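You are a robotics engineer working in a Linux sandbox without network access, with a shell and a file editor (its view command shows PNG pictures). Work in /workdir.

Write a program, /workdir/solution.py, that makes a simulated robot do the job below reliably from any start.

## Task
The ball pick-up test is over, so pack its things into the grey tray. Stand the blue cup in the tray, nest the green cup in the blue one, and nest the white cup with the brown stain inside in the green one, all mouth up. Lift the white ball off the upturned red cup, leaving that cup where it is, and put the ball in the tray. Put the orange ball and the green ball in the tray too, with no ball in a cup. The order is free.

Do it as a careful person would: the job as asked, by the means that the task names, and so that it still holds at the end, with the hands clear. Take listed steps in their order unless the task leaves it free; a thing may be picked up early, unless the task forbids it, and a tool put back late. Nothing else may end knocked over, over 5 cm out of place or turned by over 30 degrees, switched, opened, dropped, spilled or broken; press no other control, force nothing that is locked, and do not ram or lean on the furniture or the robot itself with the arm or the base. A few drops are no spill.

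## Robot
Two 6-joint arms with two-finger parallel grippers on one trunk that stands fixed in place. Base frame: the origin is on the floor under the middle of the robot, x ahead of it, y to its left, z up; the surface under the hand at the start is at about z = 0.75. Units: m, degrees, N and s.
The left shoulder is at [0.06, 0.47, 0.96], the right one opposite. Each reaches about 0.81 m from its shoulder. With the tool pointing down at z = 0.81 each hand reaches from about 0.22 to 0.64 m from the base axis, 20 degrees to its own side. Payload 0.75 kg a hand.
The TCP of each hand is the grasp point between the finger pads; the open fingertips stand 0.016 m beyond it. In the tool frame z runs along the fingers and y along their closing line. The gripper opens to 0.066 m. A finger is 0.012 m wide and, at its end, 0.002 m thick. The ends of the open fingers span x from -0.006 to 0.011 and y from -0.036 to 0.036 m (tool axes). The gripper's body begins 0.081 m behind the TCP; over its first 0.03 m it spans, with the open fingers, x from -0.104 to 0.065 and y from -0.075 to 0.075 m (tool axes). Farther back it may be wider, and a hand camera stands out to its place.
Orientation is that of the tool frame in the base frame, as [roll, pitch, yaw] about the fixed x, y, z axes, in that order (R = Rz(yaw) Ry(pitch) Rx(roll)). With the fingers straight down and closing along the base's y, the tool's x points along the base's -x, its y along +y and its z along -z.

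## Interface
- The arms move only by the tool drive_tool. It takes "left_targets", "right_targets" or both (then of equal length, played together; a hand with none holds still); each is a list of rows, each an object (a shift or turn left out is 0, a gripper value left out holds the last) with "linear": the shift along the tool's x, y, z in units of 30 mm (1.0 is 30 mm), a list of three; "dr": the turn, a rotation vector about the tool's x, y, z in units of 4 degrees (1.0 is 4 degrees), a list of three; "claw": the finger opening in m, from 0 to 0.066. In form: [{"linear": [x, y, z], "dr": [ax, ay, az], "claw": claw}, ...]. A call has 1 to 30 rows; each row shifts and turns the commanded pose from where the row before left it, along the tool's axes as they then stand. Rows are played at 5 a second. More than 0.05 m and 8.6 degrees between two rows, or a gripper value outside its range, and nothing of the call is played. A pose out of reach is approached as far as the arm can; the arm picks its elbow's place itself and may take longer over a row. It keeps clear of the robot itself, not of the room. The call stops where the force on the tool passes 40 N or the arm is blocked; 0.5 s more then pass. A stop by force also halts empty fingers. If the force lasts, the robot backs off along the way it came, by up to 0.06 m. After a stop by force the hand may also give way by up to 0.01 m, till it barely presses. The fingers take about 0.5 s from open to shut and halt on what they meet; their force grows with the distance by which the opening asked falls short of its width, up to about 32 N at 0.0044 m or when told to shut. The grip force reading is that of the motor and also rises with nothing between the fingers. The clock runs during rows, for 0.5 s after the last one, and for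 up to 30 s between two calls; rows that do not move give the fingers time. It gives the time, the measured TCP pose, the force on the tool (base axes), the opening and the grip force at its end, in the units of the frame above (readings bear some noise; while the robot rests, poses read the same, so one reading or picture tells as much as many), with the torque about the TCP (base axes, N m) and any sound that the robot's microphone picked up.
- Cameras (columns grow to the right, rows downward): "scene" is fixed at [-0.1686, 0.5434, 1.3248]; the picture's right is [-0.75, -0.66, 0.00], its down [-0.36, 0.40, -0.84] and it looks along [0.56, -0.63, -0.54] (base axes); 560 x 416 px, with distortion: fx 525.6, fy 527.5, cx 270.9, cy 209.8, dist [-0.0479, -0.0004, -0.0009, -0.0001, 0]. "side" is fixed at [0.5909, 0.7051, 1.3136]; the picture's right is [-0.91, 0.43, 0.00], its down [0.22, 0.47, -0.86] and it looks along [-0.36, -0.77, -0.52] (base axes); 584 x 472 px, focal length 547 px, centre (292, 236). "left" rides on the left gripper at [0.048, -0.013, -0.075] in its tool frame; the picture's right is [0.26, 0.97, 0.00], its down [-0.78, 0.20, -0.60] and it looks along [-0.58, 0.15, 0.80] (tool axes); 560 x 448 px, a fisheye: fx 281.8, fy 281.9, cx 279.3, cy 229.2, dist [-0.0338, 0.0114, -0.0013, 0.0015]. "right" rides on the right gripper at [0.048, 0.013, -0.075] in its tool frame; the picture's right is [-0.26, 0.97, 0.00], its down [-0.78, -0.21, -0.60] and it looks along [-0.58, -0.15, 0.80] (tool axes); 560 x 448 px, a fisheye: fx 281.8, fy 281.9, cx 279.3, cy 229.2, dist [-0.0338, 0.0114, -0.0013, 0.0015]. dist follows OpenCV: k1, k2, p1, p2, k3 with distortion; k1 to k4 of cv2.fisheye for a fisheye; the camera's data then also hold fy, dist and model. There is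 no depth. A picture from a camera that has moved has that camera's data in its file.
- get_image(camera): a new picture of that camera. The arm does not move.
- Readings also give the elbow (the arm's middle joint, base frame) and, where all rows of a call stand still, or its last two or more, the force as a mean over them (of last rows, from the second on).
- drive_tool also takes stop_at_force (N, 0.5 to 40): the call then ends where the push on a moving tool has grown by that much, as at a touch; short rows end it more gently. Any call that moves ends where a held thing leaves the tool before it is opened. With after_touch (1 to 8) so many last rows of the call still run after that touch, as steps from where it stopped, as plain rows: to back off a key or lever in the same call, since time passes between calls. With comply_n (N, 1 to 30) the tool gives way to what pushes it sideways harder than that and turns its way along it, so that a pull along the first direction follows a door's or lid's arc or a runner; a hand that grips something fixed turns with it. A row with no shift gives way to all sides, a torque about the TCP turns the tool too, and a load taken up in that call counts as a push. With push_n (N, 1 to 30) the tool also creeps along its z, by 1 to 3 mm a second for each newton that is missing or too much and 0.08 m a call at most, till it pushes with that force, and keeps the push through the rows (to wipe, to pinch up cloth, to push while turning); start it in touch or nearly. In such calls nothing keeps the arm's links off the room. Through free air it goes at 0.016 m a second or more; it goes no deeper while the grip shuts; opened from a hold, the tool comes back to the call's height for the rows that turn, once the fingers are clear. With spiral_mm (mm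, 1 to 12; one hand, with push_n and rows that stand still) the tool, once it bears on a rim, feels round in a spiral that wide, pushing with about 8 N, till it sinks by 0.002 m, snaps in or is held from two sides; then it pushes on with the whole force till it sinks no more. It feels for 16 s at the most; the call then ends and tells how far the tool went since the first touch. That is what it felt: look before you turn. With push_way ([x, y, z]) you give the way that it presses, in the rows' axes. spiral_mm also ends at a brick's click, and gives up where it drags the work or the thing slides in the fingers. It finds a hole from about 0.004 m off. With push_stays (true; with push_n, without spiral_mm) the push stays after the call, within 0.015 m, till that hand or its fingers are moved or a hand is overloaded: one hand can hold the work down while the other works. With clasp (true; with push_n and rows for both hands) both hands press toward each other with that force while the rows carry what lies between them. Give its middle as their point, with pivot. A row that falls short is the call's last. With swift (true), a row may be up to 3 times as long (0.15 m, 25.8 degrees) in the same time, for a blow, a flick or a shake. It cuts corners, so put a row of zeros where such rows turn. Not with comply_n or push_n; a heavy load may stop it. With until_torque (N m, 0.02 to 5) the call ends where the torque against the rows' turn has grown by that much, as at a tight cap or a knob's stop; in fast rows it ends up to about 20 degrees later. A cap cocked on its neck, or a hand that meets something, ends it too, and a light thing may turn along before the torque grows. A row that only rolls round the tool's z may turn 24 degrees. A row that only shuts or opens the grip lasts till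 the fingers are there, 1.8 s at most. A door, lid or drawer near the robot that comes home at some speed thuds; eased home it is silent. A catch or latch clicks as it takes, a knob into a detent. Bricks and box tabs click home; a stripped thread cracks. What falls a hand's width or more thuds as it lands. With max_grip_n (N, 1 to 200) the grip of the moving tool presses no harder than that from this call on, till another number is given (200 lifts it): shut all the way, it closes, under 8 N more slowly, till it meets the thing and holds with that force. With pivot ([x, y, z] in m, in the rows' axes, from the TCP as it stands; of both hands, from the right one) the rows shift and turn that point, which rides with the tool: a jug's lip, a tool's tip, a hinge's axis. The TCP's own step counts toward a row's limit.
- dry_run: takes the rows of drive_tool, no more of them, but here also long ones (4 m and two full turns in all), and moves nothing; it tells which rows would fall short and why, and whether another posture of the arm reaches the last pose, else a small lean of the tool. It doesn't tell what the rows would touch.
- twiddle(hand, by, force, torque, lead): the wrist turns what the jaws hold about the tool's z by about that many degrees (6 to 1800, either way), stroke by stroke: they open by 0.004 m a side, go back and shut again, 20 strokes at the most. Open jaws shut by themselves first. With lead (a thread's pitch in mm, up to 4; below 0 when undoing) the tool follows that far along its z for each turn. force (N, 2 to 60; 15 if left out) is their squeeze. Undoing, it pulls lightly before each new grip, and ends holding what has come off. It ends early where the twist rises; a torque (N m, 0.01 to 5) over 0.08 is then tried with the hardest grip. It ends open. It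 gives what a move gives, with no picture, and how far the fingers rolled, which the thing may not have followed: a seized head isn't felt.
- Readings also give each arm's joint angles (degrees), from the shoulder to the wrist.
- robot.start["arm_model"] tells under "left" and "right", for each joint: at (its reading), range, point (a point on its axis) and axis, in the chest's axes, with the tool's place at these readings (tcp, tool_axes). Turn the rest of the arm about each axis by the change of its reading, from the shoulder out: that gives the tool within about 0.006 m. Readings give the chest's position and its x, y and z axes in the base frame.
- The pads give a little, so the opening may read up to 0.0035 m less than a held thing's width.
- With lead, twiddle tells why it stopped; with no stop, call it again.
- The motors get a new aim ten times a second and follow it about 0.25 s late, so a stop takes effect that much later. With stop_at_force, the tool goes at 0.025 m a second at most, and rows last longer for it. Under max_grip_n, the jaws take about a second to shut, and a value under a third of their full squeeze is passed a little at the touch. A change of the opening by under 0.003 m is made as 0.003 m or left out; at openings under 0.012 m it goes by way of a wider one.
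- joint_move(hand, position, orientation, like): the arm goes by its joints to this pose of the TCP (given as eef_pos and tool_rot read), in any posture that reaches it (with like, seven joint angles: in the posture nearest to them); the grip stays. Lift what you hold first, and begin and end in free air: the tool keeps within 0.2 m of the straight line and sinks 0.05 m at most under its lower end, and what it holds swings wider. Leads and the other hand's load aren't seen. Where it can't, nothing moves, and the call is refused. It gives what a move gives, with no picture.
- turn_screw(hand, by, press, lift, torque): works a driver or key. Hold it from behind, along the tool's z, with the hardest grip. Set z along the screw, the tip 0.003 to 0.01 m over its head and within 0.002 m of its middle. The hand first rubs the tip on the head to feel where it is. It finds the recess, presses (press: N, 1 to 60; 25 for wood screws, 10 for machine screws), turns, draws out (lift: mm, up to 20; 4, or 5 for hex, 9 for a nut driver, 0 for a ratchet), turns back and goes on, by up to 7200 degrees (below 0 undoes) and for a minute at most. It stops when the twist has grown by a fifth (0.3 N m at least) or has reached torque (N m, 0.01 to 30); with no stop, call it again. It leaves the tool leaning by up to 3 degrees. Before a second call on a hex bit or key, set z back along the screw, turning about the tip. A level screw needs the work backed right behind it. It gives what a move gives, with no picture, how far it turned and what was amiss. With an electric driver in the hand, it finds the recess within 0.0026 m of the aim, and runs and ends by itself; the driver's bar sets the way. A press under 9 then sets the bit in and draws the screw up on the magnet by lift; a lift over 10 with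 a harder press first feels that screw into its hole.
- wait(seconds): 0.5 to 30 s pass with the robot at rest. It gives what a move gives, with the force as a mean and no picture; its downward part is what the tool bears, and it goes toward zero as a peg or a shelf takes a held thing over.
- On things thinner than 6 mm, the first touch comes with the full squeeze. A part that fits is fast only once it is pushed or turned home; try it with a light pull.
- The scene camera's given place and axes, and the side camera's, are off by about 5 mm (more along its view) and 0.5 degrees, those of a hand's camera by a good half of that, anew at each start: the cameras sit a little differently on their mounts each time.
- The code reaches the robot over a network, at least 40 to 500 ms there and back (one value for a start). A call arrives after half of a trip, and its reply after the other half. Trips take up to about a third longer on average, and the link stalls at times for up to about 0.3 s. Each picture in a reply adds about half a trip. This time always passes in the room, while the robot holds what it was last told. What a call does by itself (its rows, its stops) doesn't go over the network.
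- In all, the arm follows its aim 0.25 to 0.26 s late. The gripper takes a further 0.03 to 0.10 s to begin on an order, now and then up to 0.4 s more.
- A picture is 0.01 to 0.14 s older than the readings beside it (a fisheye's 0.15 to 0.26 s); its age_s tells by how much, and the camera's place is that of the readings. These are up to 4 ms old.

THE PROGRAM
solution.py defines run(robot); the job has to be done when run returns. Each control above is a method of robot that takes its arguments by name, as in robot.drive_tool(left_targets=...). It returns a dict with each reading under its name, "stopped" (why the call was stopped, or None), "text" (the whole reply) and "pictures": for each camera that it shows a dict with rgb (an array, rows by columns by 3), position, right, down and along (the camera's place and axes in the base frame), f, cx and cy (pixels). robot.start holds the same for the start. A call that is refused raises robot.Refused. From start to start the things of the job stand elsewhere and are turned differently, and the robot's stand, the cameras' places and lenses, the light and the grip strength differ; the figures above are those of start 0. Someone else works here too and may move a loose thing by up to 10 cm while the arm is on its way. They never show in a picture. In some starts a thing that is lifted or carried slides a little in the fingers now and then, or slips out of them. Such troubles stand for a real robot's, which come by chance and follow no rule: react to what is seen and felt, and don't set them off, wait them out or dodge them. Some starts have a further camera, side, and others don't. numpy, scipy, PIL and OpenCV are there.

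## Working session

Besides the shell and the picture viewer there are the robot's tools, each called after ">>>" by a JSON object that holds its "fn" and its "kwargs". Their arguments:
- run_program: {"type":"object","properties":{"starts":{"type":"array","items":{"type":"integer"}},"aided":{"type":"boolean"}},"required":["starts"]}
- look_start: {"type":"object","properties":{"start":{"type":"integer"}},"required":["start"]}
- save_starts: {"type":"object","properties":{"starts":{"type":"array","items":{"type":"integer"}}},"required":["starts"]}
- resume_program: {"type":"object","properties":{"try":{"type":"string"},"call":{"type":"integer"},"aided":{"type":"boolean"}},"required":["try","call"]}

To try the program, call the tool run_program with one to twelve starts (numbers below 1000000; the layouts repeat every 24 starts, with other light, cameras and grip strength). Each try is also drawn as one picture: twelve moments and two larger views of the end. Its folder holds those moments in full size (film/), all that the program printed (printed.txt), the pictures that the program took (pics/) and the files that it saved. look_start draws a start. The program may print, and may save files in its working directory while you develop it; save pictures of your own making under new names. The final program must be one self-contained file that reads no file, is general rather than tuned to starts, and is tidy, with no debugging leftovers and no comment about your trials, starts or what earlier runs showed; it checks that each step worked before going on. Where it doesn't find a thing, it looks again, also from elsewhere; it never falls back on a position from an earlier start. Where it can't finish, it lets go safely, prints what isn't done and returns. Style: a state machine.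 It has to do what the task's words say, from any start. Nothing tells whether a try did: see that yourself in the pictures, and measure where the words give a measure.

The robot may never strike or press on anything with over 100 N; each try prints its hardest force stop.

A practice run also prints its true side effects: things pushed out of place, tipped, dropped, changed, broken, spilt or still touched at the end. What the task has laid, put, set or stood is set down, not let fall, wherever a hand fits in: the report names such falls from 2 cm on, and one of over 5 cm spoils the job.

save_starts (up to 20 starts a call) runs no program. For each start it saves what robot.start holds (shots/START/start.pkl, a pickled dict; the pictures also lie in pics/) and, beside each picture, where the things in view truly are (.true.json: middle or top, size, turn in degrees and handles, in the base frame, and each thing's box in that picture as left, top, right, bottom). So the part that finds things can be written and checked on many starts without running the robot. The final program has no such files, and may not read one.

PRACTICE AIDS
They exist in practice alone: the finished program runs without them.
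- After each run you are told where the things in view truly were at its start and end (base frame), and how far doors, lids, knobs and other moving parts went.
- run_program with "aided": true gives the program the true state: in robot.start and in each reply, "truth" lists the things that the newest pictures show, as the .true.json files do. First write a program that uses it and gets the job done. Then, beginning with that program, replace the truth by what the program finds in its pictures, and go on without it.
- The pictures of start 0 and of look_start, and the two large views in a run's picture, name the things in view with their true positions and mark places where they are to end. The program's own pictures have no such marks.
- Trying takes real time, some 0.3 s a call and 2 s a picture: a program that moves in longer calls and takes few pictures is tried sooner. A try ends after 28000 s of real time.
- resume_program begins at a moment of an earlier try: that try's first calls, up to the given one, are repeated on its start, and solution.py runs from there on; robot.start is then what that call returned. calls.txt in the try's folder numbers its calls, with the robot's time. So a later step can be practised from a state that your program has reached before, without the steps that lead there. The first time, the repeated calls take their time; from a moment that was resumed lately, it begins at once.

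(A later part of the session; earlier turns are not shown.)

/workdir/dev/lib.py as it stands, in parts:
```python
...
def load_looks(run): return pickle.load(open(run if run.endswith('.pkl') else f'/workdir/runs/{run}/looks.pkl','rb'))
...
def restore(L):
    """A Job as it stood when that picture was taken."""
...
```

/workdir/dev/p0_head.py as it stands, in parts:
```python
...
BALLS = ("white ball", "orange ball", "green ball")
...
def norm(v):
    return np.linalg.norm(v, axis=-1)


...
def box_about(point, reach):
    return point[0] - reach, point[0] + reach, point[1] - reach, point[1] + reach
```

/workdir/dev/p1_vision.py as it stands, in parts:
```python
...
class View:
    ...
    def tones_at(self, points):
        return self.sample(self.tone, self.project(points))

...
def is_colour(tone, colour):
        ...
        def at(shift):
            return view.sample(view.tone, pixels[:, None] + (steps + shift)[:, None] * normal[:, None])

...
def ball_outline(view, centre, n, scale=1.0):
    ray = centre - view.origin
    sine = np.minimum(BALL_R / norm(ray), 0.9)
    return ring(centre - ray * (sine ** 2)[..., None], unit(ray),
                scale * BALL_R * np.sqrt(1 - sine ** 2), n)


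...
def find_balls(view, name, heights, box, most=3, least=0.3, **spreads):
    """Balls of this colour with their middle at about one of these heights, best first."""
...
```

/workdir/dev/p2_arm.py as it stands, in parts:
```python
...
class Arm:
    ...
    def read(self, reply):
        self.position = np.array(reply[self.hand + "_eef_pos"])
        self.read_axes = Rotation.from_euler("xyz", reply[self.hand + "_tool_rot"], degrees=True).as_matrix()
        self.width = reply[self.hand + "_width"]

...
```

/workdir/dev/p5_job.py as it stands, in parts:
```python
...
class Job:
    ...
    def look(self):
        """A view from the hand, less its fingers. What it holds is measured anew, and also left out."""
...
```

>>> {"fn": "run_program", "kwargs": {"starts": [2016,48217,311042,777003,90124,555557]}}

```text
start 2016: the program ran to its end; ended at 281 s after 152 calls; force stops 0; side effects: none; picture: runs/013_start2016/film.png
truly, at the start (base frame, m): small plastic cup middle [0.425, 0.239, 0.772], turned 115.0 degrees; ball tray top [0.336, -0.028, 0.754], turned 106.0 degrees; small plastic cup middle [0.281, 0.282, 0.772], turned -99.0 degrees; stained plastic cup middle [0.343, 0.163, 0.772], turned -14.0 degrees; table tennis ball middle [0.587, 0.07, 0.816], turned -90.0 degrees; table tennis ball middle [0.524, -0.099, 0.77], turned -85.0 degrees; table tennis ball middle [0.34, -0.174, 0.77], turned 44.0 degrees; ball tray middle [0.336, -0.028, 0.764], turned 106.0 degrees; barrel power plug middle [0.52, 0.297, 0.761], turned -124.0 degrees; barrel power jack middle [0.546, 0.279, 0.76], turned -124.0 degrees; taped wire joint middle [0.541, 0.246, 0.755], turned -104.0 degrees; small plastic cup middle [0.587, 0.07,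 0.774], turned -90.0 degrees; red spare wire middle [0.58, 0.284, 0.759]; orange extension wire middle [0.584, 0.283, 0.76]; brown extension wire middle [0.585, 0.281, 0.76]; white return wire middle [0.589, 0.177, 0.754]
truly, at the end (base frame, m): small plastic cup middle [0.323, 0.026, 0.776], turned 88.0 degrees; ball tray top [0.339, -0.024, 0.754], turned 108.0 degrees; small plastic cup middle [0.323, 0.026, 0.783], turned -119.0 degrees; stained plastic cup middle [0.323, 0.026, 0.79], turned 3.0 degrees; table tennis ball middle [0.34, -0.033, 0.774], turned -115.0 degrees; table tennis ball middle [0.332, -0.077, 0.774], turned -63.0 degrees; table tennis ball middle [0.376, -0.062, 0.774], turned -40.0 degrees; ball tray middle [0.339, -0.024, 0.764], turned 108.0 degrees; bench scale tare button middle [0.474, -0.515, 0.769], slid to -0.0 (shut 0.0, open 0.002); battery tester slider middle [0.508, -0.691, 0.779], slid to -0.0 (shut 0.0, open 0.012); cleaning cloth middle [0.3, -0.668, 0.753], its own corners [[0.192, -0.577, 0.756], [0.207, -0.775, 0.754], [0.406, -0.759, 0.753], [0.391, -0.56, 0.753]], 100% lying open; motor power cord middle [0.513, 0.492, 0.758]; bench power switch middle [0.525, 0.7, 0.781], turned to 10.0 degrees (shut -10.0, open 10.0); battery tester middle [0.53, -0.66, 0.767], turned -90.0 degrees; bench scale middle [0.56, -0.46, 0.759], turned -90.0 degrees; battery middle [0.655, -0.622, 0.757], turned 84.0 degrees
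truly, parts that move: bench scale tare button slides from 0 (shut) to 2 (open) mm: -0 at the start, -0 to -0 on the way, -0 at the end; battery tester slider slides from 0 (shut) to 12 (open) mm: -0 at the start, -0 to -0 on the way, -0 at the end; motor shaft turns from 0 (shut) to 360 (open) degrees: -0 at the start, -0 to -0 on the way, -0 at the end; bench power switch turns from -10 (shut) to 10 (open) degrees: 10 at the start, 10 to 10 on the way, 10 at the end; tool box clasp turns from 0 (shut) to 80 (open) degrees: 0 at the start, 0 to 0 on the way, 0 at the end; tool box handle turns from 0 (shut) to 90 (open) degrees: -0 at the start, -0 to -0 on the way, -0 at the end
Everything is packed.
t 280.7 real 305 cpu 43 pics 39 {'blue cup': 1, 'green cup': 1, 'white cup': 1, 'white ball': 1, 'orange ball': 1, 'green ball': 1}

start 48217: the program ran to its end; ended at 264 s after 141 calls; force stops 0; side effects: none; picture: runs/013_start48217/film.png
truly, at the start (base frame, m): small plastic cup middle [0.364, 0.212, 0.772], turned -103.0 degrees; ball tray top [0.293, -0.071, 0.754], turned 85.0 degrees; small plastic cup middle [0.343, 0.295, 0.772], turned 36.0 degrees; stained plastic cup middle [0.279, 0.066, 0.772], turned -154.0 degrees; table tennis ball middle [0.537, 0.02, 0.816], turned -90.0 degrees; table tennis ball middle [0.476, -0.201, 0.77], turned -14.0 degrees; table tennis ball middle [0.303, -0.279, 0.77], turned -24.0 degrees; ball tray middle [0.293, -0.071, 0.764], turned 85.0 degrees; small plastic cup middle [0.537, 0.02, 0.774], turned -90.0 degrees; barrel power plug middle [0.47, 0.247, 0.761], turned -124.0 degrees; barrel power jack middle [0.496, 0.229, 0.76], turned -124.0 degrees; taped wire joint middle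 [0.491, 0.196, 0.755], turned -104.0 degrees; red spare wire middle [0.53, 0.234, 0.759]; orange extension wire middle [0.534, 0.233, 0.76]; brown extension wire middle [0.535, 0.231, 0.76]; white return wire middle [0.539, 0.127, 0.754]
truly, at the end (base frame, m): small plastic cup middle [0.319, -0.019, 0.776], turned -127.0 degrees; ball tray top [0.293, -0.071, 0.754], turned 85.0 degrees; small plastic cup middle [0.319, -0.019, 0.783], turned 4.0 degrees; stained plastic cup middle [0.319, -0.019, 0.789], turned -157.0 degrees; table tennis ball middle [0.312, -0.102, 0.774], turned -128.0 degrees; table tennis ball middle [0.275, -0.054, 0.774], turned -44.0 degrees; table tennis ball middle [0.263, -0.116, 0.774], turned -91.0 degrees; ball tray middle [0.293, -0.071, 0.764], turned 85.0 degrees; bench scale tare button middle [0.424, -0.565, 0.769], slid to -0.0 (shut 0.0, open 0.002); bench power switch middle [0.475, 0.65, 0.781], turned to 10.0 degrees (shut -10.0, open 10.0); motor power adapter middle [0.547, 0.644, 0.799], turned -90.0 degrees; bench scale middle [0.51, -0.51, 0.759], turned -90.0 degrees; motor power cord middle [0.463, 0.442, 0.758]; battery tester slider middle [0.458, -0.741, 0.779], slid to -0.0 (shut 0.0, open 0.012); battery tester middle [0.48, -0.71, 0.767], turned -90.0 degrees; cleaning cloth middle [0.25, -0.718, 0.753], its own corners [[0.142, -0.627, 0.756], [0.157, -0.825, 0.754], [0.356, -0.809, 0.753], [0.341, -0.61, 0.753]], 100% lying open
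truly, parts that move: bench scale tare button slides from 0 (shut) to 2 (open) mm: -0 at the start, -0 to -0 on the way, -0 at the end; battery tester slider slides from 0 (shut) to 12 (open) mm: -0 at the start, -0 to -0 on the way, -0 at the end; bench power switch turns from -10 (shut) to 10 (open) degrees: 10 at the start, 10 to 10 on the way, 10 at the end; motor shaft turns from 0 (shut) to 360 (open) degrees: -0 at the start, -0 to -0 on the way, -0 at the end; tool box clasp turns from 0 (shut) to 80 (open) degrees: 0 at the start, 0 to 0 on the way, 0 at the end; tool box handle turns from 0 (shut) to 90 (open) degrees: -0 at the start, -0 to -0 on the way, -0 at the end; tool box lid turns from 0 (shut) to 100 (open) degrees: -0 at the start, -0 to -0 on the way, -0 at the end
Everything is packed.
t 264.3 real 294 cpu 47 pics 38 {'blue cup': 1, 'green cup': 1, 'white cup': 1, 'white ball': 1, 'orange ball': 1, 'green ball': 1}

start 311042: the program ran to its end; ended at 340 s after 166 calls; force stops 0; side effects: none; picture: runs/013_start311042/film.png
truly, at the start (base frame, m): small plastic cup middle [0.305, 0.253, 0.772], turned -52.0 degrees; ball tray top [0.459, 0.052, 0.754], turned -90.0 degrees; small plastic cup middle [0.371, 0.451, 0.772], turned -75.0 degrees; stained plastic cup middle [0.32, 0.144, 0.772], turned -63.0 degrees; table tennis ball middle [0.587, 0.07, 0.816], turned -90.0 degrees; table tennis ball middle [0.42, -0.123, 0.77], turned 20.0 degrees; table tennis ball middle [0.386, -0.235, 0.77], turned -101.0 degrees; ball tray middle [0.459, 0.052, 0.764], turned -90.0 degrees; barrel power plug middle [0.52, 0.297, 0.761], turned -124.0 degrees; barrel power jack middle [0.546, 0.279, 0.76], turned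 -124.0 degrees; taped wire joint middle [0.541, 0.246, 0.755], turned -104.0 degrees; small plastic cup middle [0.587, 0.07, 0.774], turned -90.0 degrees; red spare wire middle [0.58, 0.284, 0.759]; orange extension wire middle [0.584, 0.283, 0.76]; brown extension wire middle [0.585, 0.281, 0.76]; motor power cord middle [0.513, 0.492, 0.758]
truly, at the end (base frame, m): small plastic cup middle [0.433, 0.105, 0.776], turned -38.0 degrees; ball tray top [0.459, 0.052, 0.754], turned -90.0 degrees; small plastic cup middle [0.433, 0.105, 0.783], turned -113.0 degrees; stained plastic cup middle [0.433, 0.105, 0.789], turned -61.0 degrees; table tennis ball middle [0.477, 0.069, 0.774], turned -85.0 degrees; table tennis ball middle [0.441, 0.02, 0.774], turned -3.0 degrees; table tennis ball middle [0.486, 0.005, 0.774], turned -115.0 degrees; ball tray middle [0.459, 0.052, 0.764], turned -90.0 degrees; bench scale tare button middle [0.474, -0.515, 0.769], slid to -0.0 (shut 0.0, open 0.002); battery tester slider middle [0.508, -0.691, 0.779], slid to -0.0 (shut 0.0, open 0.012); cleaning cloth middle [0.3, -0.668, 0.753], its own corners [[0.192, -0.577, 0.756], [0.207, -0.775, 0.754], [0.406, -0.759, 0.753], [0.391, -0.56, 0.753]], 100% lying open; bench power switch middle [0.525, 0.7, 0.781], turned to 10.0 degrees (shut -10.0, open 10.0); battery tester middle [0.53, -0.66, 0.767], turned -90.0 degrees; motor power cord middle [0.513, 0.492, 0.758]; motor power adapter middle [0.597, 0.694, 0.799], turned -90.0 degrees; bench scale middle [0.56, -0.46, 0.759], turned -90.0 degrees
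truly, parts that move: bench scale tare button slides from 0 (shut) to 2 (open) mm: -0 at the start, -0 to -0 on the way, -0 at the end; battery tester slider slides from 0 (shut) to 12 (open) mm: -0 at the start, -0 to -0 on the way, -0 at the end; bench power switch turns from -10 (shut) to 10 (open) degrees: 10 at the start, 10 to 10 on the way, 10 at the end; motor shaft turns from 0 (shut) to 360 (open) degrees: -0 at the start, -0 to -0 on the way, -0 at the end; tool box clasp turns from 0 (shut) to 80 (open) degrees: 0 at the start, 0 to 0 on the way, 0 at the end
Everything is packed.
t 340.3 real 357 cpu 52 pics 44 {'blue cup': 1, 'green cup': 1, 'white cup': 1, 'white ball': 1, 'orange ball': 1, 'green ball': 1}

start 777003: the program ran to its end; ended at 349 s after 162 calls; force stops 0; side effects: none; picture: runs/013_start777003/film.png
truly, at the start (base frame, m): small plastic cup middle [0.342, 0.136, 0.772], turned -42.0 degrees; ball tray top [0.374, -0.086, 0.754], turned 82.0 degrees; small plastic cup middle [0.429, 0.207, 0.772], turned -51.0 degrees; stained plastic cup middle [0.203, 0.258, 0.772], turned -99.0 degrees; table tennis ball middle [0.587, 0.07, 0.816], turned -90.0 degrees; table tennis ball middle [0.521, -0.197, 0.77], turned 112.0 degrees; table tennis ball middle [0.414, -0.226, 0.77], turned -35.0 degrees; ball tray middle [0.374, -0.086, 0.764], turned 82.0 degrees; bench scale tare button middle [0.474, -0.515, 0.769], slid to -0.0 (shut 0.0, open 0.002); bench scale middle [0.56, -0.46, 0.759], turned -90.0 degrees; cleaning cloth middle [0.3, -0.668, 0.753], its own corners [[0.192, -0.577, 0.756], [0.207, -0.775, 0.754], [0.406, -0.759, 0.753], [0.391, -0.56, 0.753]], 100% lying open; battery tester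 middle [0.53, -0.66, 0.767], turned -90.0 degrees; barrel power plug middle [0.52, 0.297, 0.761], turned -124.0 degrees; battery middle [0.655, -0.621, 0.757], turned 84.0 degrees; taped wire joint middle [0.541, 0.246, 0.755], turned -104.0 degrees; barrel power jack middle [0.546, 0.279, 0.76], turned -124.0 degrees
truly, at the end (base frame, m): small plastic cup middle [0.401, -0.036, 0.776], turned -47.0 degrees; ball tray top [0.374, -0.086, 0.754], turned 82.0 degrees; small plastic cup middle [0.401, -0.036, 0.783], turned -71.0 degrees; stained plastic cup middle [0.401, -0.036, 0.789], turned -154.0 degrees; table tennis ball middle [0.353, -0.055, 0.774], turned -68.0 degrees; table tennis ball middle [0.366, -0.135, 0.774], turned 159.0 degrees; table tennis ball middle [0.381, -0.097, 0.774], turned -21.0 degrees; ball tray middle [0.374, -0.086, 0.764], turned 82.0 degrees; bench scale tare button middle [0.474, -0.515, 0.769], slid to -0.0 (shut 0.0, open 0.002); motor power cord middle [0.513, 0.492, 0.758]; battery tester slider middle [0.508, -0.691, 0.779], slid to -0.0 (shut 0.0, open 0.012); cleaning cloth middle [0.3, -0.668, 0.753], its own corners [[0.192, -0.577, 0.756], [0.207, -0.775, 0.754], [0.406, -0.759, 0.753], [0.391, -0.56, 0.753]], 100% lying open; battery tester middle [0.53, -0.66, 0.767], turned -90.0 degrees; bench scale middle [0.56, -0.46, 0.759], turned -90.0 degrees; battery middle [0.655, -0.621, 0.757], turned 84.0 degrees; battery middle [0.655, -0.666, 0.757], turned 89.0 degrees
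truly, parts that move: bench scale tare button slides from 0 (shut) to 2 (open) mm: -0 at the start, -0 to -0 on the way, -0 at the end; battery tester slider slides from 0 (shut) to 12 (open) mm: -0 at the start, -0 to -0 on the way, -0 at the end; motor shaft turns from 0 (shut) to 360 (open) degrees: -0 at the start, -0 to -0 on the way, -0 at the end; tool box clasp turns from 0 (shut) to 80 (open) degrees: 0 at the start, 0 to 0 on the way, 0 at the end; tool box handle turns from 0 (shut) to 90 (open) degrees: -0 at the start, -0 to -0 on the way, -0 at the end; tool box lid turns from 0 (shut) to 100 (open) degrees: -0 at the start, -0 to -0 on the way, -0 at the end
Everything is packed.
t 349.2 real 363 cpu 49 pics 43 {'blue cup': 1, 'green cup': 1, 'white cup': 2, 'white ball': 1, 'orange ball': 1, 'green ball': 1}

start 90124: the program ran to its end; ended at 301 s after 145 calls; force stops 0; side effects: none; picture: runs/013_start90124/film.png
truly, at the start (base frame, m): small plastic cup middle [0.342, 0.165, 0.772], turned 109.0 degrees; ball tray top [0.339, -0.104, 0.754], turned -17.0 degrees; small plastic cup middle [0.415, 0.316, 0.772], turned -67.0 degrees; stained plastic cup middle [0.229, 0.025, 0.772], turned -102.0 degrees; table tennis ball middle [0.587, -0.03, 0.816], turned -90.0 degrees; table tennis ball middle [0.487, -0.128, 0.77], turned 145.0 degrees; table tennis ball middle [0.334, -0.35, 0.77], turned -93.0 degrees; ball tray middle [0.339, -0.104, 0.764], turned -17.0 degrees; small plastic cup middle [0.587, -0.03, 0.774], turned -90.0 degrees; barrel power plug middle [0.52, 0.197, 0.761], turned -124.0 degrees; taped wire joint middle [0.541, 0.146, 0.755], turned -104.0 degrees; barrel power jack middle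 [0.546, 0.179, 0.76], turned -124.0 degrees; yellow link wire middle [0.581, 0.056, 0.755]; red spare wire middle [0.58, 0.184, 0.759]; orange extension wire middle [0.584, 0.183, 0.76]; brown extension wire middle [0.585, 0.181, 0.76]
truly, at the end (base frame, m): small plastic cup middle [0.293, -0.065, 0.776], turned 89.0 degrees; ball tray top [0.339, -0.104, 0.754], turned -17.0 degrees; small plastic cup middle [0.293, -0.065, 0.783], turned -111.0 degrees; stained plastic cup middle [0.293, -0.065, 0.789], turned -52.0 degrees; table tennis ball middle [0.316, -0.113, 0.774], turned -46.0 degrees; table tennis ball middle [0.373, -0.095, 0.774], turned 171.0 degrees; table tennis ball middle [0.369, -0.141, 0.774], turned -70.0 degrees; ball tray middle [0.339, -0.104, 0.764], turned -17.0 degrees; bench scale tare button middle [0.474, -0.615, 0.769], slid to -0.0 (shut 0.0, open 0.002); bench power switch middle [0.525, 0.6, 0.781], turned to 10.0 degrees (shut -10.0, open 10.0); motor power adapter middle [0.597, 0.594, 0.799], turned -90.0 degrees; bench scale middle [0.56, -0.56, 0.759], turned -90.0 degrees; motor power cord middle [0.513, 0.392, 0.758]; cleaning cloth middle [0.3, -0.768, 0.753], its own corners [[0.192, -0.677, 0.756], [0.207, -0.875, 0.754], [0.406, -0.859, 0.753], [0.391, -0.66, 0.753]], 100% lying open; battery tester slider middle [0.508, -0.791, 0.779], slid to -0.0 (shut 0.0, open 0.012); battery tester middle [0.53, -0.76, 0.767], turned -90.0 degrees
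truly, parts that move: bench scale tare button slides from 0 (shut) to 2 (open) mm: -0 at the start, -0 to -0 on the way, -0 at the end; battery tester slider slides from 0 (shut) to 12 (open) mm: -0 at the start, -0 to -0 on the way, -0 at the end; bench power switch turns from -10 (shut) to 10 (open) degrees: 10 at the start, 10 to 10 on the way, 10 at the end; motor shaft turns from 0 (shut) to 360 (open) degrees: -0 at the start, -0 to -0 on the way, -0 at the end; tool box clasp turns from 0 (shut) to 80 (open) degrees: 0 at the start, 0 to 0 on the way, 0 at the end
Everything is packed.
t 301.4 real 317 cpu 47 pics 40 {'blue cup': 1, 'green cup': 1, 'white cup': 1, 'white ball': 1, 'orange ball': 1, 'green ball': 1}

start 555557: the program ran to its end; ended at 324 s after 143 calls; force stops 0; side effects: none; picture: runs/013_start555557/film.png
truly, at the start (base frame, m): small plastic cup middle [0.361, 0.28, 0.772], turned 69.0 degrees; ball tray top [0.382, 0.042, 0.754], turned -73.0 degrees; small plastic cup middle [0.274, 0.196, 0.772], turned -178.0 degrees; stained plastic cup middle [0.224, 0.015, 0.772], turned 31.0 degrees; table tennis ball middle [0.537, 0.02, 0.816], turned -90.0 degrees; table tennis ball middle [0.432, -0.316, 0.77], turned -59.0 degrees; table tennis ball middle [0.368, -0.342, 0.77], turned 0.0 degrees; ball tray middle [0.382, 0.042, 0.764], turned -73.0 degrees; small plastic cup middle [0.537, 0.02, 0.774], turned -90.0 degrees; barrel power plug middle [0.47, 0.247, 0.761], turned -124.0 degrees; barrel power jack middle [0.496, 0.229, 0.76], turned -124.0 degrees; taped wire joint middle [0.491, 0.196, 0.755], turned -104.0 degrees; red spare wire middle [0.53, 0.234, 0.759]; orange extension wire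 middle [0.534, 0.233, 0.76]; brown extension wire middle [0.535, 0.231, 0.76]; yellow link wire middle [0.531, 0.106, 0.755]
truly, at the end (base frame, m): small plastic cup middle [0.39, 0.096, 0.776], turned 68.0 degrees; ball tray top [0.382, 0.042, 0.754], turned -73.0 degrees; small plastic cup middle [0.39, 0.096, 0.783], turned 170.0 degrees; stained plastic cup middle [0.391, 0.096, 0.789], turned -10.0 degrees; table tennis ball middle [0.352, 0.061, 0.774], turned -26.0 degrees; table tennis ball middle [0.386, -0.007, 0.774], turned 2.0 degrees; table tennis ball middle [0.393, 0.039, 0.774], turned 20.0 degrees; ball tray middle [0.382, 0.042, 0.764], turned -73.0 degrees; bench scale tare button middle [0.424, -0.565, 0.769], slid to -0.0 (shut 0.0, open 0.002); bench scale middle [0.51, -0.51, 0.759], turned -90.0 degrees; motor power cord middle [0.463, 0.442, 0.758]; battery tester slider middle [0.458, -0.741, 0.779], slid to -0.0 (shut 0.0, open 0.012); battery tester middle [0.48, -0.71, 0.767], turned -90.0 degrees; cleaning cloth middle [0.25, -0.718, 0.753], its own corners [[0.142, -0.627, 0.756], [0.157, -0.825, 0.754], [0.356, -0.809, 0.753], [0.341, -0.61, 0.753]], 100% lying open; computer power adapter middle [0.643, 0.644, 0.799], turned -90.0 degrees; battery middle [0.605, -0.672, 0.757], turned 84.0 degrees
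truly, parts that move: bench scale tare button slides from 0 (shut) to 2 (open) mm: -0 at the start, -0 to -0 on the way, -0 at the end; battery tester slider slides from 0 (shut) to 12 (open) mm: -0 at the start, -0 to -0 on the way, -0 at the end; motor shaft turns from 0 (shut) to 360 (open) degrees: -0 at the start, -0 to -0 on the way, -0 at the end; tool box clasp turns from 0 (shut) to 80 (open) degrees: 0 at the start, 0 to 0 on the way, 0 at the end; tool box handle turns from 0 (shut) to 90 (open) degrees: -0 at the start, -0 to -0 on the way, -0 at the end; tool box lid turns from 0 (shut) to 100 (open) degrees: -0 at the start, -0 to -0 on the way, -0 at the end; bench power switch turns from -10 (shut) to 10 (open) degrees: 10 at the start, 10 to 10 on the way, 10 at the end
Everything is packed.
t 323.9 real 335 cpu 52 pics 40 {'blue cup': 1, 'green cup': 1, 'white cup': 1, 'white ball': 1, 'orange ball': 2, 'green ball': 1}
```

```bash
cd /workdir && export OMP_NUM_THREADS=1 && python3 dev/audit.py '013*'
```

```text
013_start2016 Fmax 33  Bc/l:agcsk Gc/l:agcsk Wc/l:agcsk Wb/l:agcsk Ob/r:agcsk Gb/r:agcskif
013_start311042 Fmax 32  Bc/l:agcsk Gc/l:agcsk Wc/l:agccsk Wb/l:agcsk Ob/r:agcsk Gb/r:agcskif
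013_start48217 Fmax 32  Bc/l:agcsk Gc/l:agcsk Wc/l:agcsk Wb/r:agcsk Ob/r:agcsk Gb/r:agcskif
013_start555557 Fmax 26  Bc/l:agcsk Gc/l:agcsk Wc/l:agcsk Wb/l:agcsk Ob/r:agcsk<SEARCH c109> Gb/r:agcskif
013_start777003 Fmax 34  Bc/l:agcsk Gc/l:agcsk Wc/l*:agcsk Wc/r:agcsk Wb/l:agcsk Ob/r:agcsk Gb/r:agcskif
013_start90124 Fmax 28  Bc/l:agcsk Gc/l:agcsk Wc/r:agcscsk Wb/r:agcsk Ob/r:agcsk Gb/r:agcskif
```

View /workdir/runs/013_start2016/film.png

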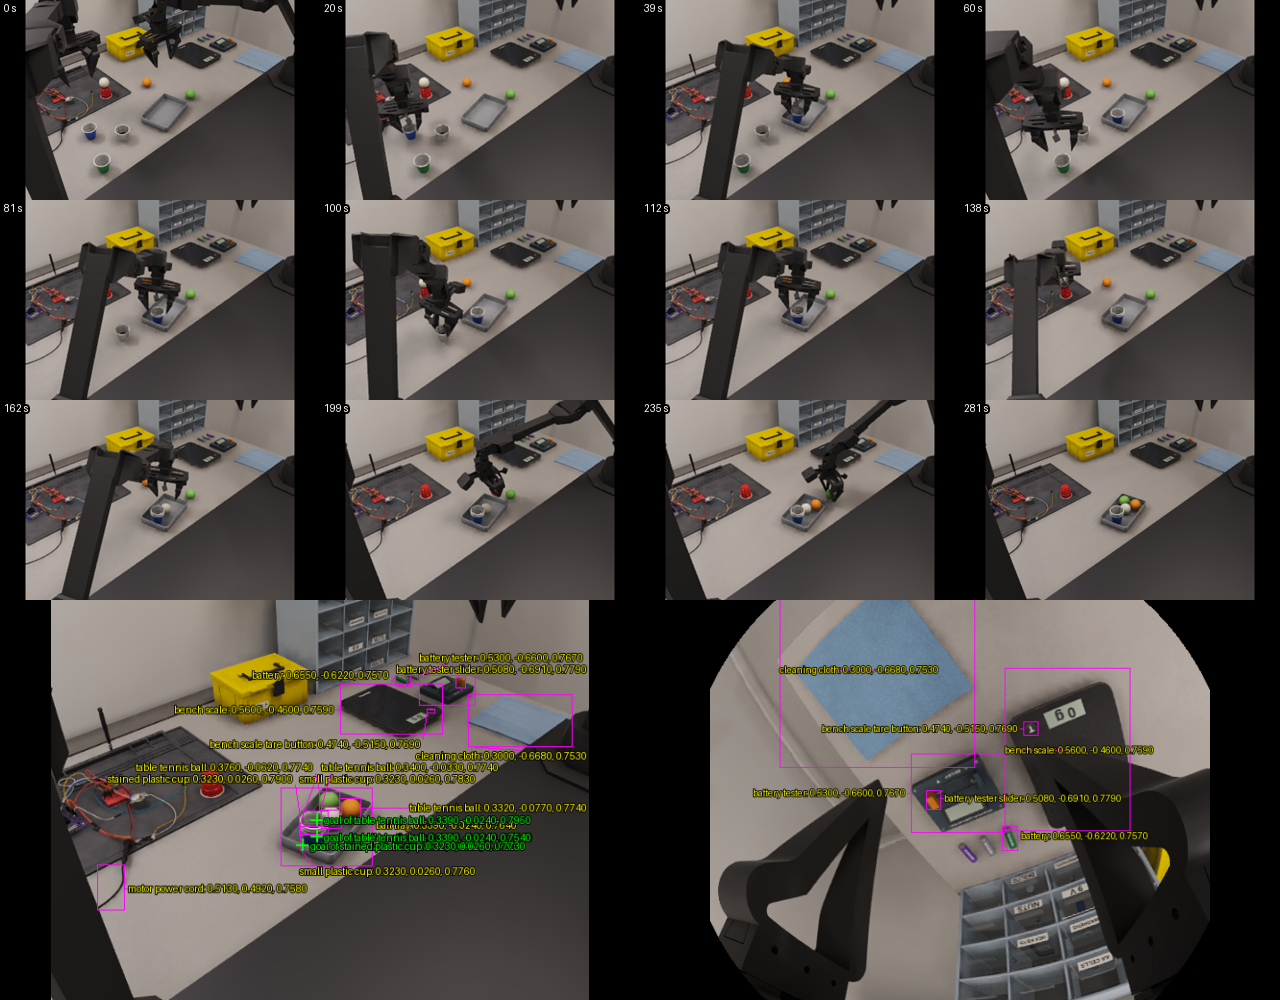

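```bash
cd /workdir && grep -E "seen tray|^ *[0-9.]+ c[0-9]+ +[A-Z_]{4,} " runs/013_start2016/log.txt | grep -v CHOOSE | cut -c1-130 | head -70; echo; grep -n -B22 -A14 "SEARCH" runs/013_start555557/log.txt | cut -c1-170
```

```text
   0.0 c0   BEGIN None left   
   0.0 c0       seen tray [343.0 -23.7 750.0] s0.59/0.59 tilt0.0
   0.0 c0       seen tray [342.6 -61.6 750.0] s0.94/0.94 tilt0.0
   8.4 c1   APPROACH blue cup left  (0.434 0.210 0.797 y-35 l5) 
  11.0 c3   GRIP blue cup left  (0.428 0.238 0.796 y-32 l5) 
  22.1 c10  CARRY blue cup left  (0.426 0.236 0.798 y-32 l5) 
  27.3 c12      seen tray [337.1 -29.8 749.4] s1.00/0.45 tilt1.2
  31.1 c13  SET_DOWN blue cup left  (0.322 0.019 0.798 y-60 l5) 
  42.5 c21  CHECK blue cup left  (0.320 0.018 0.802 y-60 l5) 
  48.6 c26      seen tray [338.8 -31.5 748.9] s1.00/0.74 tilt1.2
  48.6 c26  APPROACH green cup left  (0.288 0.256 0.797 y-43 l0) 
  56.4 c31  GRIP green cup left  (0.285 0.280 0.797 y-40 l0) 
  68.4 c38  CARRY green cup left  (0.282 0.278 0.797 y-40 l0) 
  74.0 c40      seen tray [337.0 -29.7 749.4] s1.00/0.51 tilt0.5
  74.0 c40  SET_DOWN green cup left  (0.323 0.022 0.819 y-60 l0) 
  81.0 c44  CHECK green cup left  (0.323 0.020 0.820 y-60 l0) 
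  87.1 c49      seen tray [339.7 -30.8 748.8] s0.96/0.69 tilt1.6
  87.1 c49  APPROACH white cup left  (0.346 0.160 0.797 y-77 l0) 
  91.5 c52      seen tray [337.8 -30.0 747.1] s0.98/0.59 tilt2.3
  91.5 c52  GRIP white cup left  (0.344 0.160 0.796 y-77 l0) 
 102.1 c59  CARRY white cup left  (0.342 0.158 0.797 y-77 l0) 
 106.0 c61      seen tray [337.3 -29.6 749.6] s1.00/0.49 tilt0.3
 106.0 c61  SET_DOWN white cup left  (0.323 0.021 0.824 y-60 l0) 
 112.4 c65  CHECK white cup left  (0.323 0.021 0.827 y-60 l0) 
 118.6 c70      seen tray [340.1 -30.4 749.2] s0.96/0.64 tilt1.5
 118.6 c70  APPROACH white ball left  (0.591 0.066 0.822 y-37 l30) 
 123.1 c72  GRIP white ball left  (0.587 0.068 0.822 y-37 l30) 
 139.5 c82  CARRY white ball left  (0.585 0.066 0.821 y-37 l30) 
 145.1 c84      seen tray [335.6 -31.7 749.8] s1.00/0.21 tilt1.5
 148.8 c85  SET_DOWN white ball left  (0.338 -0.038 0.781 y-61 l10) 
 158.3 c92  CHECK white ball left  (0.336 -0.035 0.780 y-61 l10) 
 164.4 c97      seen tray [336.2 -29.4 749.6] s1.00/0.84 tilt0.8
 172.9 c99  APPROACH orange ball right  (0.530 -0.100 0.775 y38 l15) 
 179.3 c102 GRIP orange ball right  (0.527 -0.092 0.777 y39 l15) 
 193.9 c109 CARRY orange ball right  (0.525 -0.096 0.776 y39 l15) 
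 199.1 c111     seen tray [332.6 -21.3 750.5] s1.00/0.31 tilt0.9
 204.9 c112 SET_DOWN orange ball right  (0.325 -0.071 0.772 y56 l-20) 
 211.2 c117 CHECK orange ball right  (0.326 -0.070 0.772 y56 l-20) 
 217.7 c122     seen tray [337.6 -18.0 750.5] s0.98/0.61 tilt2.0
 217.7 c122 APPROACH green ball right  (0.332 -0.163 0.768 y63 l0) 
 225.5 c126     seen tray [353.7 14.3 749.0] s0.97/0.35 tilt3.1
 225.5 c126 GRIP green ball right  (0.341 -0.163 0.775 y62 l0) 
 240.2 c134 CARRY green ball right  (0.339 -0.166 0.774 y62 l0) 
 244.2 c136     seen tray [331.7 -14.5 755.0] s1.00/0.36 tilt3.1
 253.3 c137 SET_DOWN green ball right  (0.370 -0.055 0.777 y-22 l-5) 
 261.4 c144 CHECK green ball right  (0.374 -0.060 0.777 y-22 l-5) 
 267.5 c149     seen tray [333.4 -13.3 753.1] s1.00/0.57 tilt1.3
 267.5 c149 INSPECT green ball right  (0.374 -0.060 0.777 y-22 l-5) 
 273.4 c151     seen tray [334.0 -10.6 750.7] s1.00/0.69 tilt1.9
 273.4 c151 FINISH green ball right  (0.374 -0.060 0.777 y-22 l-5) 

193- 216.2 c99    move right (0.388 -0.005 0.835 y115 l15) err [1.5 -2.6 1.7] ways ++-+ w34.5 F22
194- 216.2 c100   picture #27 right
195- 216.2 c100     near orange ball [390.8 -9.6 833.6] s0.91/0.53 moved[-0.3 0.6 -0.1] tool[3.2 0.0 2.7]
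196- 216.2 c100     seen tray [383.4 45.7 752.0] s0.92/0.44 tilt1.3
197- 216.2 c100     seen white cup [395.7 97.9 814.8] s1.00/0.53 tilt2.2
198- 216.2 c100 SET_DOWN orange ball right  (0.385 -0.002 0.777 y115 l15) 
199- 220.6 c101   move right (0.385 -0.002 0.813 y115 l15) err [-1.3 -0.4 -1.3] ways +++- w34.5 F9
200- 220.6 c102   picture #28 right
201- 220.6 c102     near orange ball [384.1 -4.9 808.4] s0.86/0.50 moved[-0.4 -0.6 -0.3] tool[3.7 0.7 2.9]
202- 223.8 c103   move right (0.385 -0.002 0.782 y115 l15) err [-0.7 -0.5 -0.3] ways -++- w34.5 F8
203- 225.2 c104 CHECK orange ball right  (0.385 -0.002 0.778 y115 l15) 
204- 227.7 c105   move right (0.385 -0.002 0.838 y115 l15) err [2.4 0.6 2.0] ways ---+ w50.5 F9
205- 230.8 c107   move right (0.385 -0.002 0.863 y115 l15) err [-1.8 0.4 -0.7] ways +--+ w65.5 F9
206- 232.7 c108   move right (0.407 -0.050 0.869 y115 l15) err [-1.1 -0.1 -1.6] ways --+- w65.5 F24
207- 232.7 c109   picture #29 right
208- 232.7 c109     seen tray [385.0 46.0 752.9] s0.94/0.61 tilt2.7
209- 232.7 c109     seen white cup [397.6 99.0 815.6] s1.00/1.00 tilt2.3 n3
210- 232.7 c109   tilt [-1.6  0.9  0. ]
211- 232.7 c109     seen tray [386.2 42.7 749.8] s0.95/0.65 tilt3.0
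212- 232.7 c109     seen white cup [398.3 96.7 811.4] s1.00/1.00 tilt0.4 n3
213- 232.7 c109     seen white ball [351.1 80.3 764.4] s0.88/0.88
214- 232.7 c109 CHOOSE orange ball right  (0.385 -0.002 0.778 y115 l15) ['blue cup', 'green cup', 'white cup']
215: 232.7 c109 SEARCH orange ball right  (0.385 -0.002 0.778 y115 l15) 
216- 237.9 c110   move right (0.406 -0.051 0.900 y115 l13) err [2.0 -0.7 0.6] ways ---+ w65.5 F10
217- 246.1 c112   move right (0.390 -0.570 1.030 y-17 l0) err [-0.9 0.9 -4.6] ways -+-+ w65.5 F14
218- 246.1 c113   picture #30 side
219- 246.1 c113     seen white cup [395.9 95.4 810.7] s1.00/1.00 tilt0.0
220- 246.1 c113     seen green ball [376.6 -337.6 772.0] s1.00/1.00
221- 246.1 c113     seen orange ball [390.9 -8.4 772.0] s1.00/1.00
222- 246.1 c114   picture #31 scene
223- 246.1 c114     seen tray [391.3 41.1 750.0] s0.89/0.62 tilt0.0
224- 246.1 c114     seen white cup [395.1 98.9 810.7] s1.00/1.00 tilt0.0
225- 246.1 c114     seen green ball [377.0 -343.7 772.0] s1.00/1.00
226- 246.1 c114     seen orange ball [393.8 -7.1 772.0] s1.00/1.00
227- 246.1 c114 CHOOSE orange ball right  (0.385 -0.002 0.778 y115 l15) ['blue cup', 'green cup', 'white cup']
228- 246.1 c114 APPROACH green ball right  (0.380 -0.343 0.775 y22 l0) 
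229- 256.2 c115   move right (0.331 -0.362 0.900 y22 l0) err [-1.1 0.8 4.1] ways +++- w65.5 F8
```

```bash
cd /workdir && export OMP_NUM_THREADS=1 && cat dev/see.py | head -30; python3 dev/see.py 013_start555557 28 29; sed -n '/c109 /,/c122 /p' runs/013_start2016/log.txt | cut -c1-150
```

```text
exec(open('/workdir/dev/lib.py').read())
run=sys.argv[1]; Ls=load_looks(run); imgs=[]
for i in sys.argv[2:]:
    L=Ls[int(i)]; img=cv2.imdecode(L['pic']['rgb'],1)
    cv2.putText(img,f"#{i} {L['camera']} {L['state']} {L['name']}",(5,15),0,.5,(255,255,0),1); imgs.append(img)
sheet(imgs,min(3,len(imgs)),'/workdir/view/see.png')
 193.9 c109   move right (0.525 -0.096 0.806 y39 l15) err [4.9 -2.4 6.0] ways ---+ w33.6 F9
 193.9 c109 CARRY orange ball right  (0.525 -0.096 0.776 y39 l15) 
 199.1 c110   move right (0.334 -0.078 0.832 y70 l-15) err [0.6 -1.2 -6.2] ways ++++ w33.6 F16
 199.1 c111   picture #28 right
 199.1 c111     near orange ball [335.3 -80.8 827.9] s0.97/0.52 moved[2.0 1.7 2.0] tool[1.6 -1.3 -1.3]
 199.1 c111     seen tray [332.6 -21.3 750.5] s1.00/0.31 tilt0.9
 199.1 c111     seen green ball [328.4 -167.7 764.9] s1.00/1.00
 204.9 c112   move right (0.325 -0.071 0.830 y56 l-20) err [0.5 0.5 2.8] ways -+-+ w33.6 F23
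 204.9 c112 SET_DOWN orange ball right  (0.325 -0.071 0.772 y56 l-20) 
 206.5 c113   move right (0.325 -0.071 0.808 y56 l-20) err [-1.7 -0.7 0.7] ways -++- w33.6 F6
 206.5 c114   picture #29 right
 206.5 c114     near orange ball [323.8 -73.8 810.8] s1.00/0.55 moved[-0.0 -0.2 0.0] tool[1.8 -1.3 -1.2]
 208.0 c115   move right (0.326 -0.070 0.808 y56 l-20) err [0.7 1.5 -0.5] ways -+-+ w33.6 F24
 210.0 c116   move right (0.326 -0.070 0.780 y56 l-20) err [-0.0 -1.5 0.5] ways -++- w33.6 F7
 211.2 c117 CHECK orange ball right  (0.326 -0.070 0.772 y56 l-20) 
 213.1 c118   move right (0.326 -0.070 0.832 y56 l-20) err [2.5 1.9 0.8] ways ---+ w50.4 F8
 215.9 c120   move right (0.326 -0.070 0.857 y56 l-20) err [-0.8 -0.2 -0.9] ways +--+ w65.5 F8
 217.7 c121   move right (0.299 -0.113 0.869 y56 l-15) err [-1.7 -2.3 0.0] ways --+- w65.5 F19
 217.7 c122   picture #30 right
```

View /workdir/view/see.png

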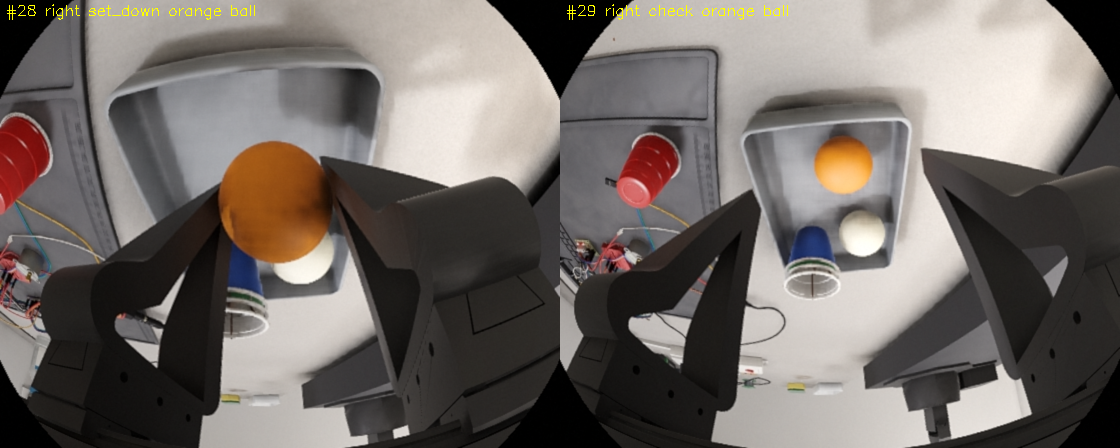

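```bash
cd /workdir && export OMP_NUM_THREADS=1 && cat dev/lib.py && cat dev/t_looks.py
```

```text
import glob
exec(''.join(open(f).read() for f in sorted(glob.glob('/workdir/dev/p[0-9]_*.py'))))
import pickle,json,time,sys
np.set_printoptions(precision=2,suppress=True,linewidth=200)
def truth_of(s):
    th={}
    for f in glob.glob(f'/workdir/shots/{s}/pics/*.true.json'):
        for t in json.load(open(f))['things']:
            if 'centre' in t and ('cup' in t['name'] or 'ball' in t['name']): th[(t['name'],tuple(t['centre']))]=t
    return list(th.values())
def load_looks(run): return pickle.load(open(run if run.endswith('.pkl') else f'/workdir/runs/{run}/looks.pkl','rb'))
class _Robot:
    Refused=RuntimeError
    def __init__(s,pic): s.pic=pic
    def get_image(s,camera): return {'pictures':{camera:s.pic}}
def restore(L):
    """A Job as it stood when that picture was taken."""
    L=copy.deepcopy(L); pic=dict(L['pic']); pic['rgb']=cv2.imdecode(pic['rgb'],1)
    j=Job.__new__(Job); j.robot=_Robot(pic); arms=[]
    for d in L['arms']:
        a=Arm.__new__(Arm); vars(a).update(d); a.robot=j.robot; arms.append(a)
    j.arms=tuple(arms); j.arm=arms[L['camera']=='right']
    def sight(d):
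        if d is None: return None
        s=Sighting(None); vars(s).update(d); return s
    b=Bench(); vars(b).update(L['bench']); b.tray=sight(L['tray']); b.cluttered=np.unpackbits(L['cluttered'])[:b.cluttered.size].reshape(b.cluttered.shape)>0
    j.bench=b; j.name=L['name']; j.goal=L['goal']; j.hold=sight(L['hold']); j.relay=False
    return j,pic
def draw(img,view,pts,col,closed=True,k=1):
    p=view.project(pts)*k+(k-1)/2
    cv2.polylines(img,[np.rint(p*16).astype(np.int32)],closed,col,1,cv2.LINE_AA,4)
def sheet(imgs,cols,out):
    h=max(i.shape[0] for i in imgs); w=max(i.shape[1] for i in imgs); rows=-(-len(imgs)//cols)
    S=np.zeros((rows*h,cols*w,3),np.uint8)
    for n,i in enumerate(imgs): S[n//cols*h:n//cols*h+i.shape[0],n%cols*w:n%cols*w+i.shape[1]]=i
    cv2.imwrite(out,S[...,::-1])
def named_truth(T):
    cups=[t for t in T if 'plastic cup' in t['name'] and 'centre' in t][:3]; balls=[t for t in T if 'tennis' in t['name']][:3]
    d={n:t for n,t in zip(CUPS+BALLS,cups+balls)}; d['tray']=[t for t in T if t['name']=='ball tray' and 'centre' in t][0]
    return d
"""Re-run observe() on the logged hand pictures and compare with the truth."""
exec(open('/workdir/dev/lib.py').read())
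import multiprocessing as mp, os
def tpos(n,t):
    c=np.array(t['centre'])
    return c+(0,0,-.014 if n=='tray' else 0 if n in BALLS else .0212)
def one(run):
    out=[]
    for i,L in enumerate(load_looks(run)):
        if L['camera'] not in ('left','right') or not L['truth'] or L['state'] in('grip','set_down'): continue
        j,pic=restore(L); v=j.look(); T=named_truth(L['truth']); P={n:tpos(n,t) for n,t in T.items()}
        centre=j.goal[:3] if L['state'] in('approach','carry','check') else j.arm.position+.04*np.r_[np.cos(j.arm.pose[3]),np.sin(j.arm.pose[3]),0]
        t0=time.process_time(); seen=j.bench.observe(v,box_about(centre,.15),None if j.hold is None else j.name); dt=time.process_time()-t0
        for n,p in P.items():
            if j.hold is not None and n==j.name: continue
            if n in CUPS and (T[n]['tilt']>20 or any(flat_distance(p,P[o])<.01 and P[o][2]>p[2] and not (j.hold is not None and o==j.name) for o in CUPS if o!=n)): 
                if n in seen and T[n]['tilt']>20: out.append((run,i,L['state'],n,'TIPPED SEEN',0,None,dt))
                continue
            occ=[thing_points(o,q) for o,q in P.items() if o not in (n,'tray') and not (n in CUPS and o in CUPS and flat_distance(p,q)<.01) and (n=='tray' or norm(q-v.origin)<norm(p-v.origin))]
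            pts=p+(TRAY_EDGE+TRAY_H*UP)@rot(np.radians(T[n]['yaw'])*UP).T if n=='tray' else ball_outline(v,p,40) if n in BALLS else ring(p,UP,RIM_R,40)
            vis=np.isfinite(v.hiding(*occ).tones_at(pts)[:,0]).mean()
            inbox=np.max(abs(p-centre)[:2])<.13
            if n in seen:
                e=(seen[n].centre-p)*1000
                out.append((run,i,L['state'],n,'FALSE' if norm(e)>32 else 'ok',vis,(e,seen[n].support,seen[n].cover),dt))
            elif inbox and vis>(.4 if n=='tray' else .7): out.append((run,i,L['state'],n,'MISS',vis,None,dt))
    return out
if __name__=='__main__':
    runs=[os.path.basename(d) for a in sys.argv[1:] for d in sorted(glob.glob('/workdir/runs/'+a)) if os.path.exists(d+'/looks.pkl')]
    with mp.Pool(2) as p: R=sum(p.map(one,runs,1),[])
    pickle.dump(R,open('/tmp/R.pkl','wb'))
    for r in R:
        if r[4]!='ok': print(r[0],r[1],r[2],r[3],r[4],'vis%.2f'%r[5],'' if r[6] is None else '%s s%.2f/%.2f'%(r[6][0].round(),r[6][1],r[6][2]))
    for n in ('tray',)+CUPS+BALLS:
        ok=[r for r in R if r[3]==n and r[4]=='ok']; E=np.array([r[6][0] for r in ok])
        if ok: print('%-11s ok %d miss %d false %d  |xy| p50 %.0f p95 %.0f  |z| p50 %.0f p95 %.0f  support p5 %.2f'%(n,len(ok),sum(r[3]==n and r[4]=='MISS' for r in R),sum(r[3]==n and r[4]=='FALSE' for r in R),*np.percentile(norm(E[:,:2]),[50,95]),*np.percentile(abs(E[:,2]),[50,95]),np.percentile([r[6][1] for r in ok],5)))
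    print('cpu %.2f'%np.mean([r[7] for r in R]))
```

```bash
cd /workdir && export OMP_NUM_THREADS=1 && cat > dev/t_orange.py <<'E'
exec(open('/workdir/dev/lib.py').read())
Ls=load_looks('013_start555557')
for i in (29,):
    j,pic=restore(Ls[i]); v=j.look(); c=j.bench.at['orange ball']
    print('bench',v.bench_tone, 'rgb', pic['rgb'][165,283], pic['rgb'][250,420])
    for s in (.1,.5,.8,.9):
        T=v.tones_at(ball_outline(v,c+[0.003,-.002,0],10,s)); print(s,T.T)
    for b in find_balls(v,'orange ball',.772+np.array([-.007,0,.007]),box_about(c,.05),least=0.05): print(b.centre,b.support,b.cover)
E
python3 dev/t_orange.py
```

```text
bench [ 5.33  0.03 -0.03] rgb [251 183  95] [32 30 28]
0.1 [[-0.52 -0.56 -0.56 -0.51 -0.41 -0.34 -0.31 -0.32 -0.36 -0.44]
 [ 0.39  0.4   0.4   0.38  0.35  0.33  0.32  0.32  0.33  0.36]
 [-1.14 -1.19 -1.18 -1.11 -0.97 -0.85 -0.8  -0.81 -0.89 -1.02]]
0.5 [[-0.75 -1.01 -0.93 -0.78 -0.5  -0.16 -0.06 -0.06 -0.2  -0.51]
 [ 0.48  0.56  0.55  0.5   0.39  0.27  0.21  0.21  0.28  0.37]
 [-1.16 -0.98 -1.02 -1.17 -1.08 -0.56 -0.4  -0.39 -0.61 -1.13]]
0.8 [[-0.69 -1.09 -1.08 -0.97 -0.62 -0.17 -0.02  0.   -0.2  -0.64]
 [ 0.31  0.25  0.38  0.55  0.43  0.27  0.17  0.17  0.27  0.44]
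 [-0.25 -0.12 -0.27 -0.91 -1.24 -0.6  -0.35 -0.31 -0.62 -1.03]]
0.9 [[-0.45 -1.03 -1.   -0.78 -0.65 -0.19 -0.02 -0.02 -0.25 -0.4 ]
 [ 0.01  0.03  0.07  0.32  0.45  0.28  0.17  0.18  0.29  0.27]
 [ 0.05  0.05 -0.   -0.27 -1.21 -0.64 -0.36 -0.34 -0.68 -0.32]]
[ 0.39 -0.    0.78] 0.8166666666666667 0.8166666666666667
[ 0.39 -0.    0.78] 0.8166666666666667 0.8166666666666667
[0.39 0.01 0.76] 0.18333333333333332 0.18333333333333332
```

```bash
cd /workdir && export OMP_NUM_THREADS=1 && ls runs | tr '\n' ' '; ls shots | wc -l; cat > dev/t_colour.py <<'E'
"""Colour shares inside fitted balls, over all logged hand pictures."""
exec(open('/workdir/dev/lib.py').read())
import multiprocessing as mp, os
def one(run):
    out=[]
    for i,L in enumerate(load_looks(run)):
        if L['camera'] not in ('left','right') or L['state'] in('grip','set_down'): continue
        try: j,pic=restore(L); v=j.look()
        except Exception as e: continue
        for n in BALLS:
            if n not in j.bench.at or (j.hold is not None and n==j.name): continue
            c=j.bench.at[n]
            if norm(c-v.origin)>.3: continue
            fs=find_balls(v,n,c[2]+np.array([-.007,0,.007]),box_about(c,.03),most=1,least=.15)
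            if not fs or fs[0].cover<.7: continue
            b=fs[0]; T=np.vstack([v.tones_at(ball_outline(v,b.centre,24,s)) for s in (.5,.8)]); T=T[np.isfinite(T[:,0])]
            out.append((run,i,n,v.bench_tone[0],b.support,is_colour(T,n).mean(),T))
    return out
if __name__=='__main__':
    runs=[os.path.basename(d) for a in sys.argv[1:] for d in sorted(glob.glob('/workdir/runs/'+a)) if os.path.exists(d+'/looks.pkl')]
    with mp.Pool(2) as p: R=sum(p.map(one,runs,1),[])
    pickle.dump(R,open('/tmp/C.pkl','wb'))
    for n in BALLS:
        r=sorted([x for x in R if x[2]==n],key=lambda x:x[5]); print(n,len(r))
        for x in r[:8]: print('   ',x[0],x[1],'bench %.2f support %.2f share %.2f'%x[3:6])
E
time python3 dev/t_colour.py '00[6-9]*' '01*'
```

```text
003_start0 004_start0 005_start15 005_start21 005_start5 006_start0 007_start0 007_start1 007_start2 007_start3 008_start12 008_start17 008_start18 008_start23 008_start4 008_start6 008_start8 008_start9 009_start1011 009_start1013 009_start1015 009_start1018 009_start1019 009_start1021 010_start1022 010_start1024 010_start1027 010_start1028 010_start1029 010_start1030 011_start1032 011_start1037 011_start1039 011_start1043 012_start1044 012_start1050 012_start1058 012_start1063 013_start2016 013_start311042 013_start48217 013_start555557 013_start777003 013_start90124 40
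white ball 268
    012_start1063 55 bench 5.31 support 0.95 share 0.60
    006_start0 17 bench 5.12 support 0.70 share 0.71
    013_start2016 19 bench 5.37 support 1.00 share 0.71
    007_start3 24 bench 5.26 support 0.98 share 0.77
    013_start555557 36 bench 5.33 support 0.97 share 0.77
    013_start777003 24 bench 5.33 support 0.93 share 0.77
    011_start1039 88 bench 5.13 support 0.98 share 0.81
    010_start1022 32 bench 5.25 support 0.82 share 0.83
orange ball 209
    012_start1063 54 bench 5.31 support 0.75 share 0.54
    013_start555557 29 bench 5.33 support 0.82 share 0.73
    012_start1063 53 bench 5.31 support 1.00 share 0.75
    012_start1063 41 bench 5.31 support 0.97 share 0.81
    008_start17 46 bench 5.29 support 0.75 share 0.83
    008_start4 38 bench 5.37 support 0.92 share 0.83
    013_start90124 15 bench 5.22 support 0.93 share 0.87
    012_start1050 55 bench 5.11 support 0.78 share 0.90
green ball 223
    012_start1063 54 bench 5.31 support 0.95 share 0.85
    013_start555557 38 bench 5.33 support 0.92 share 0.92
    013_start777003 41 bench 5.22 support 0.90 share 0.92
    012_start1058 38 bench 5.28 support 0.90 share 0.94
    009_start1018 36 bench 5.24 support 0.98 share 0.96
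    012_start1058 36 bench 5.18 support 0.88 share 0.98
    013_start777003 42 bench 5.22 support 0.93 share 0.98
    006_start0 31 bench 5.12 support 1.00 share 1.00
real	0m57.499s
user	1m45.893s
sys	0m4.792s
```

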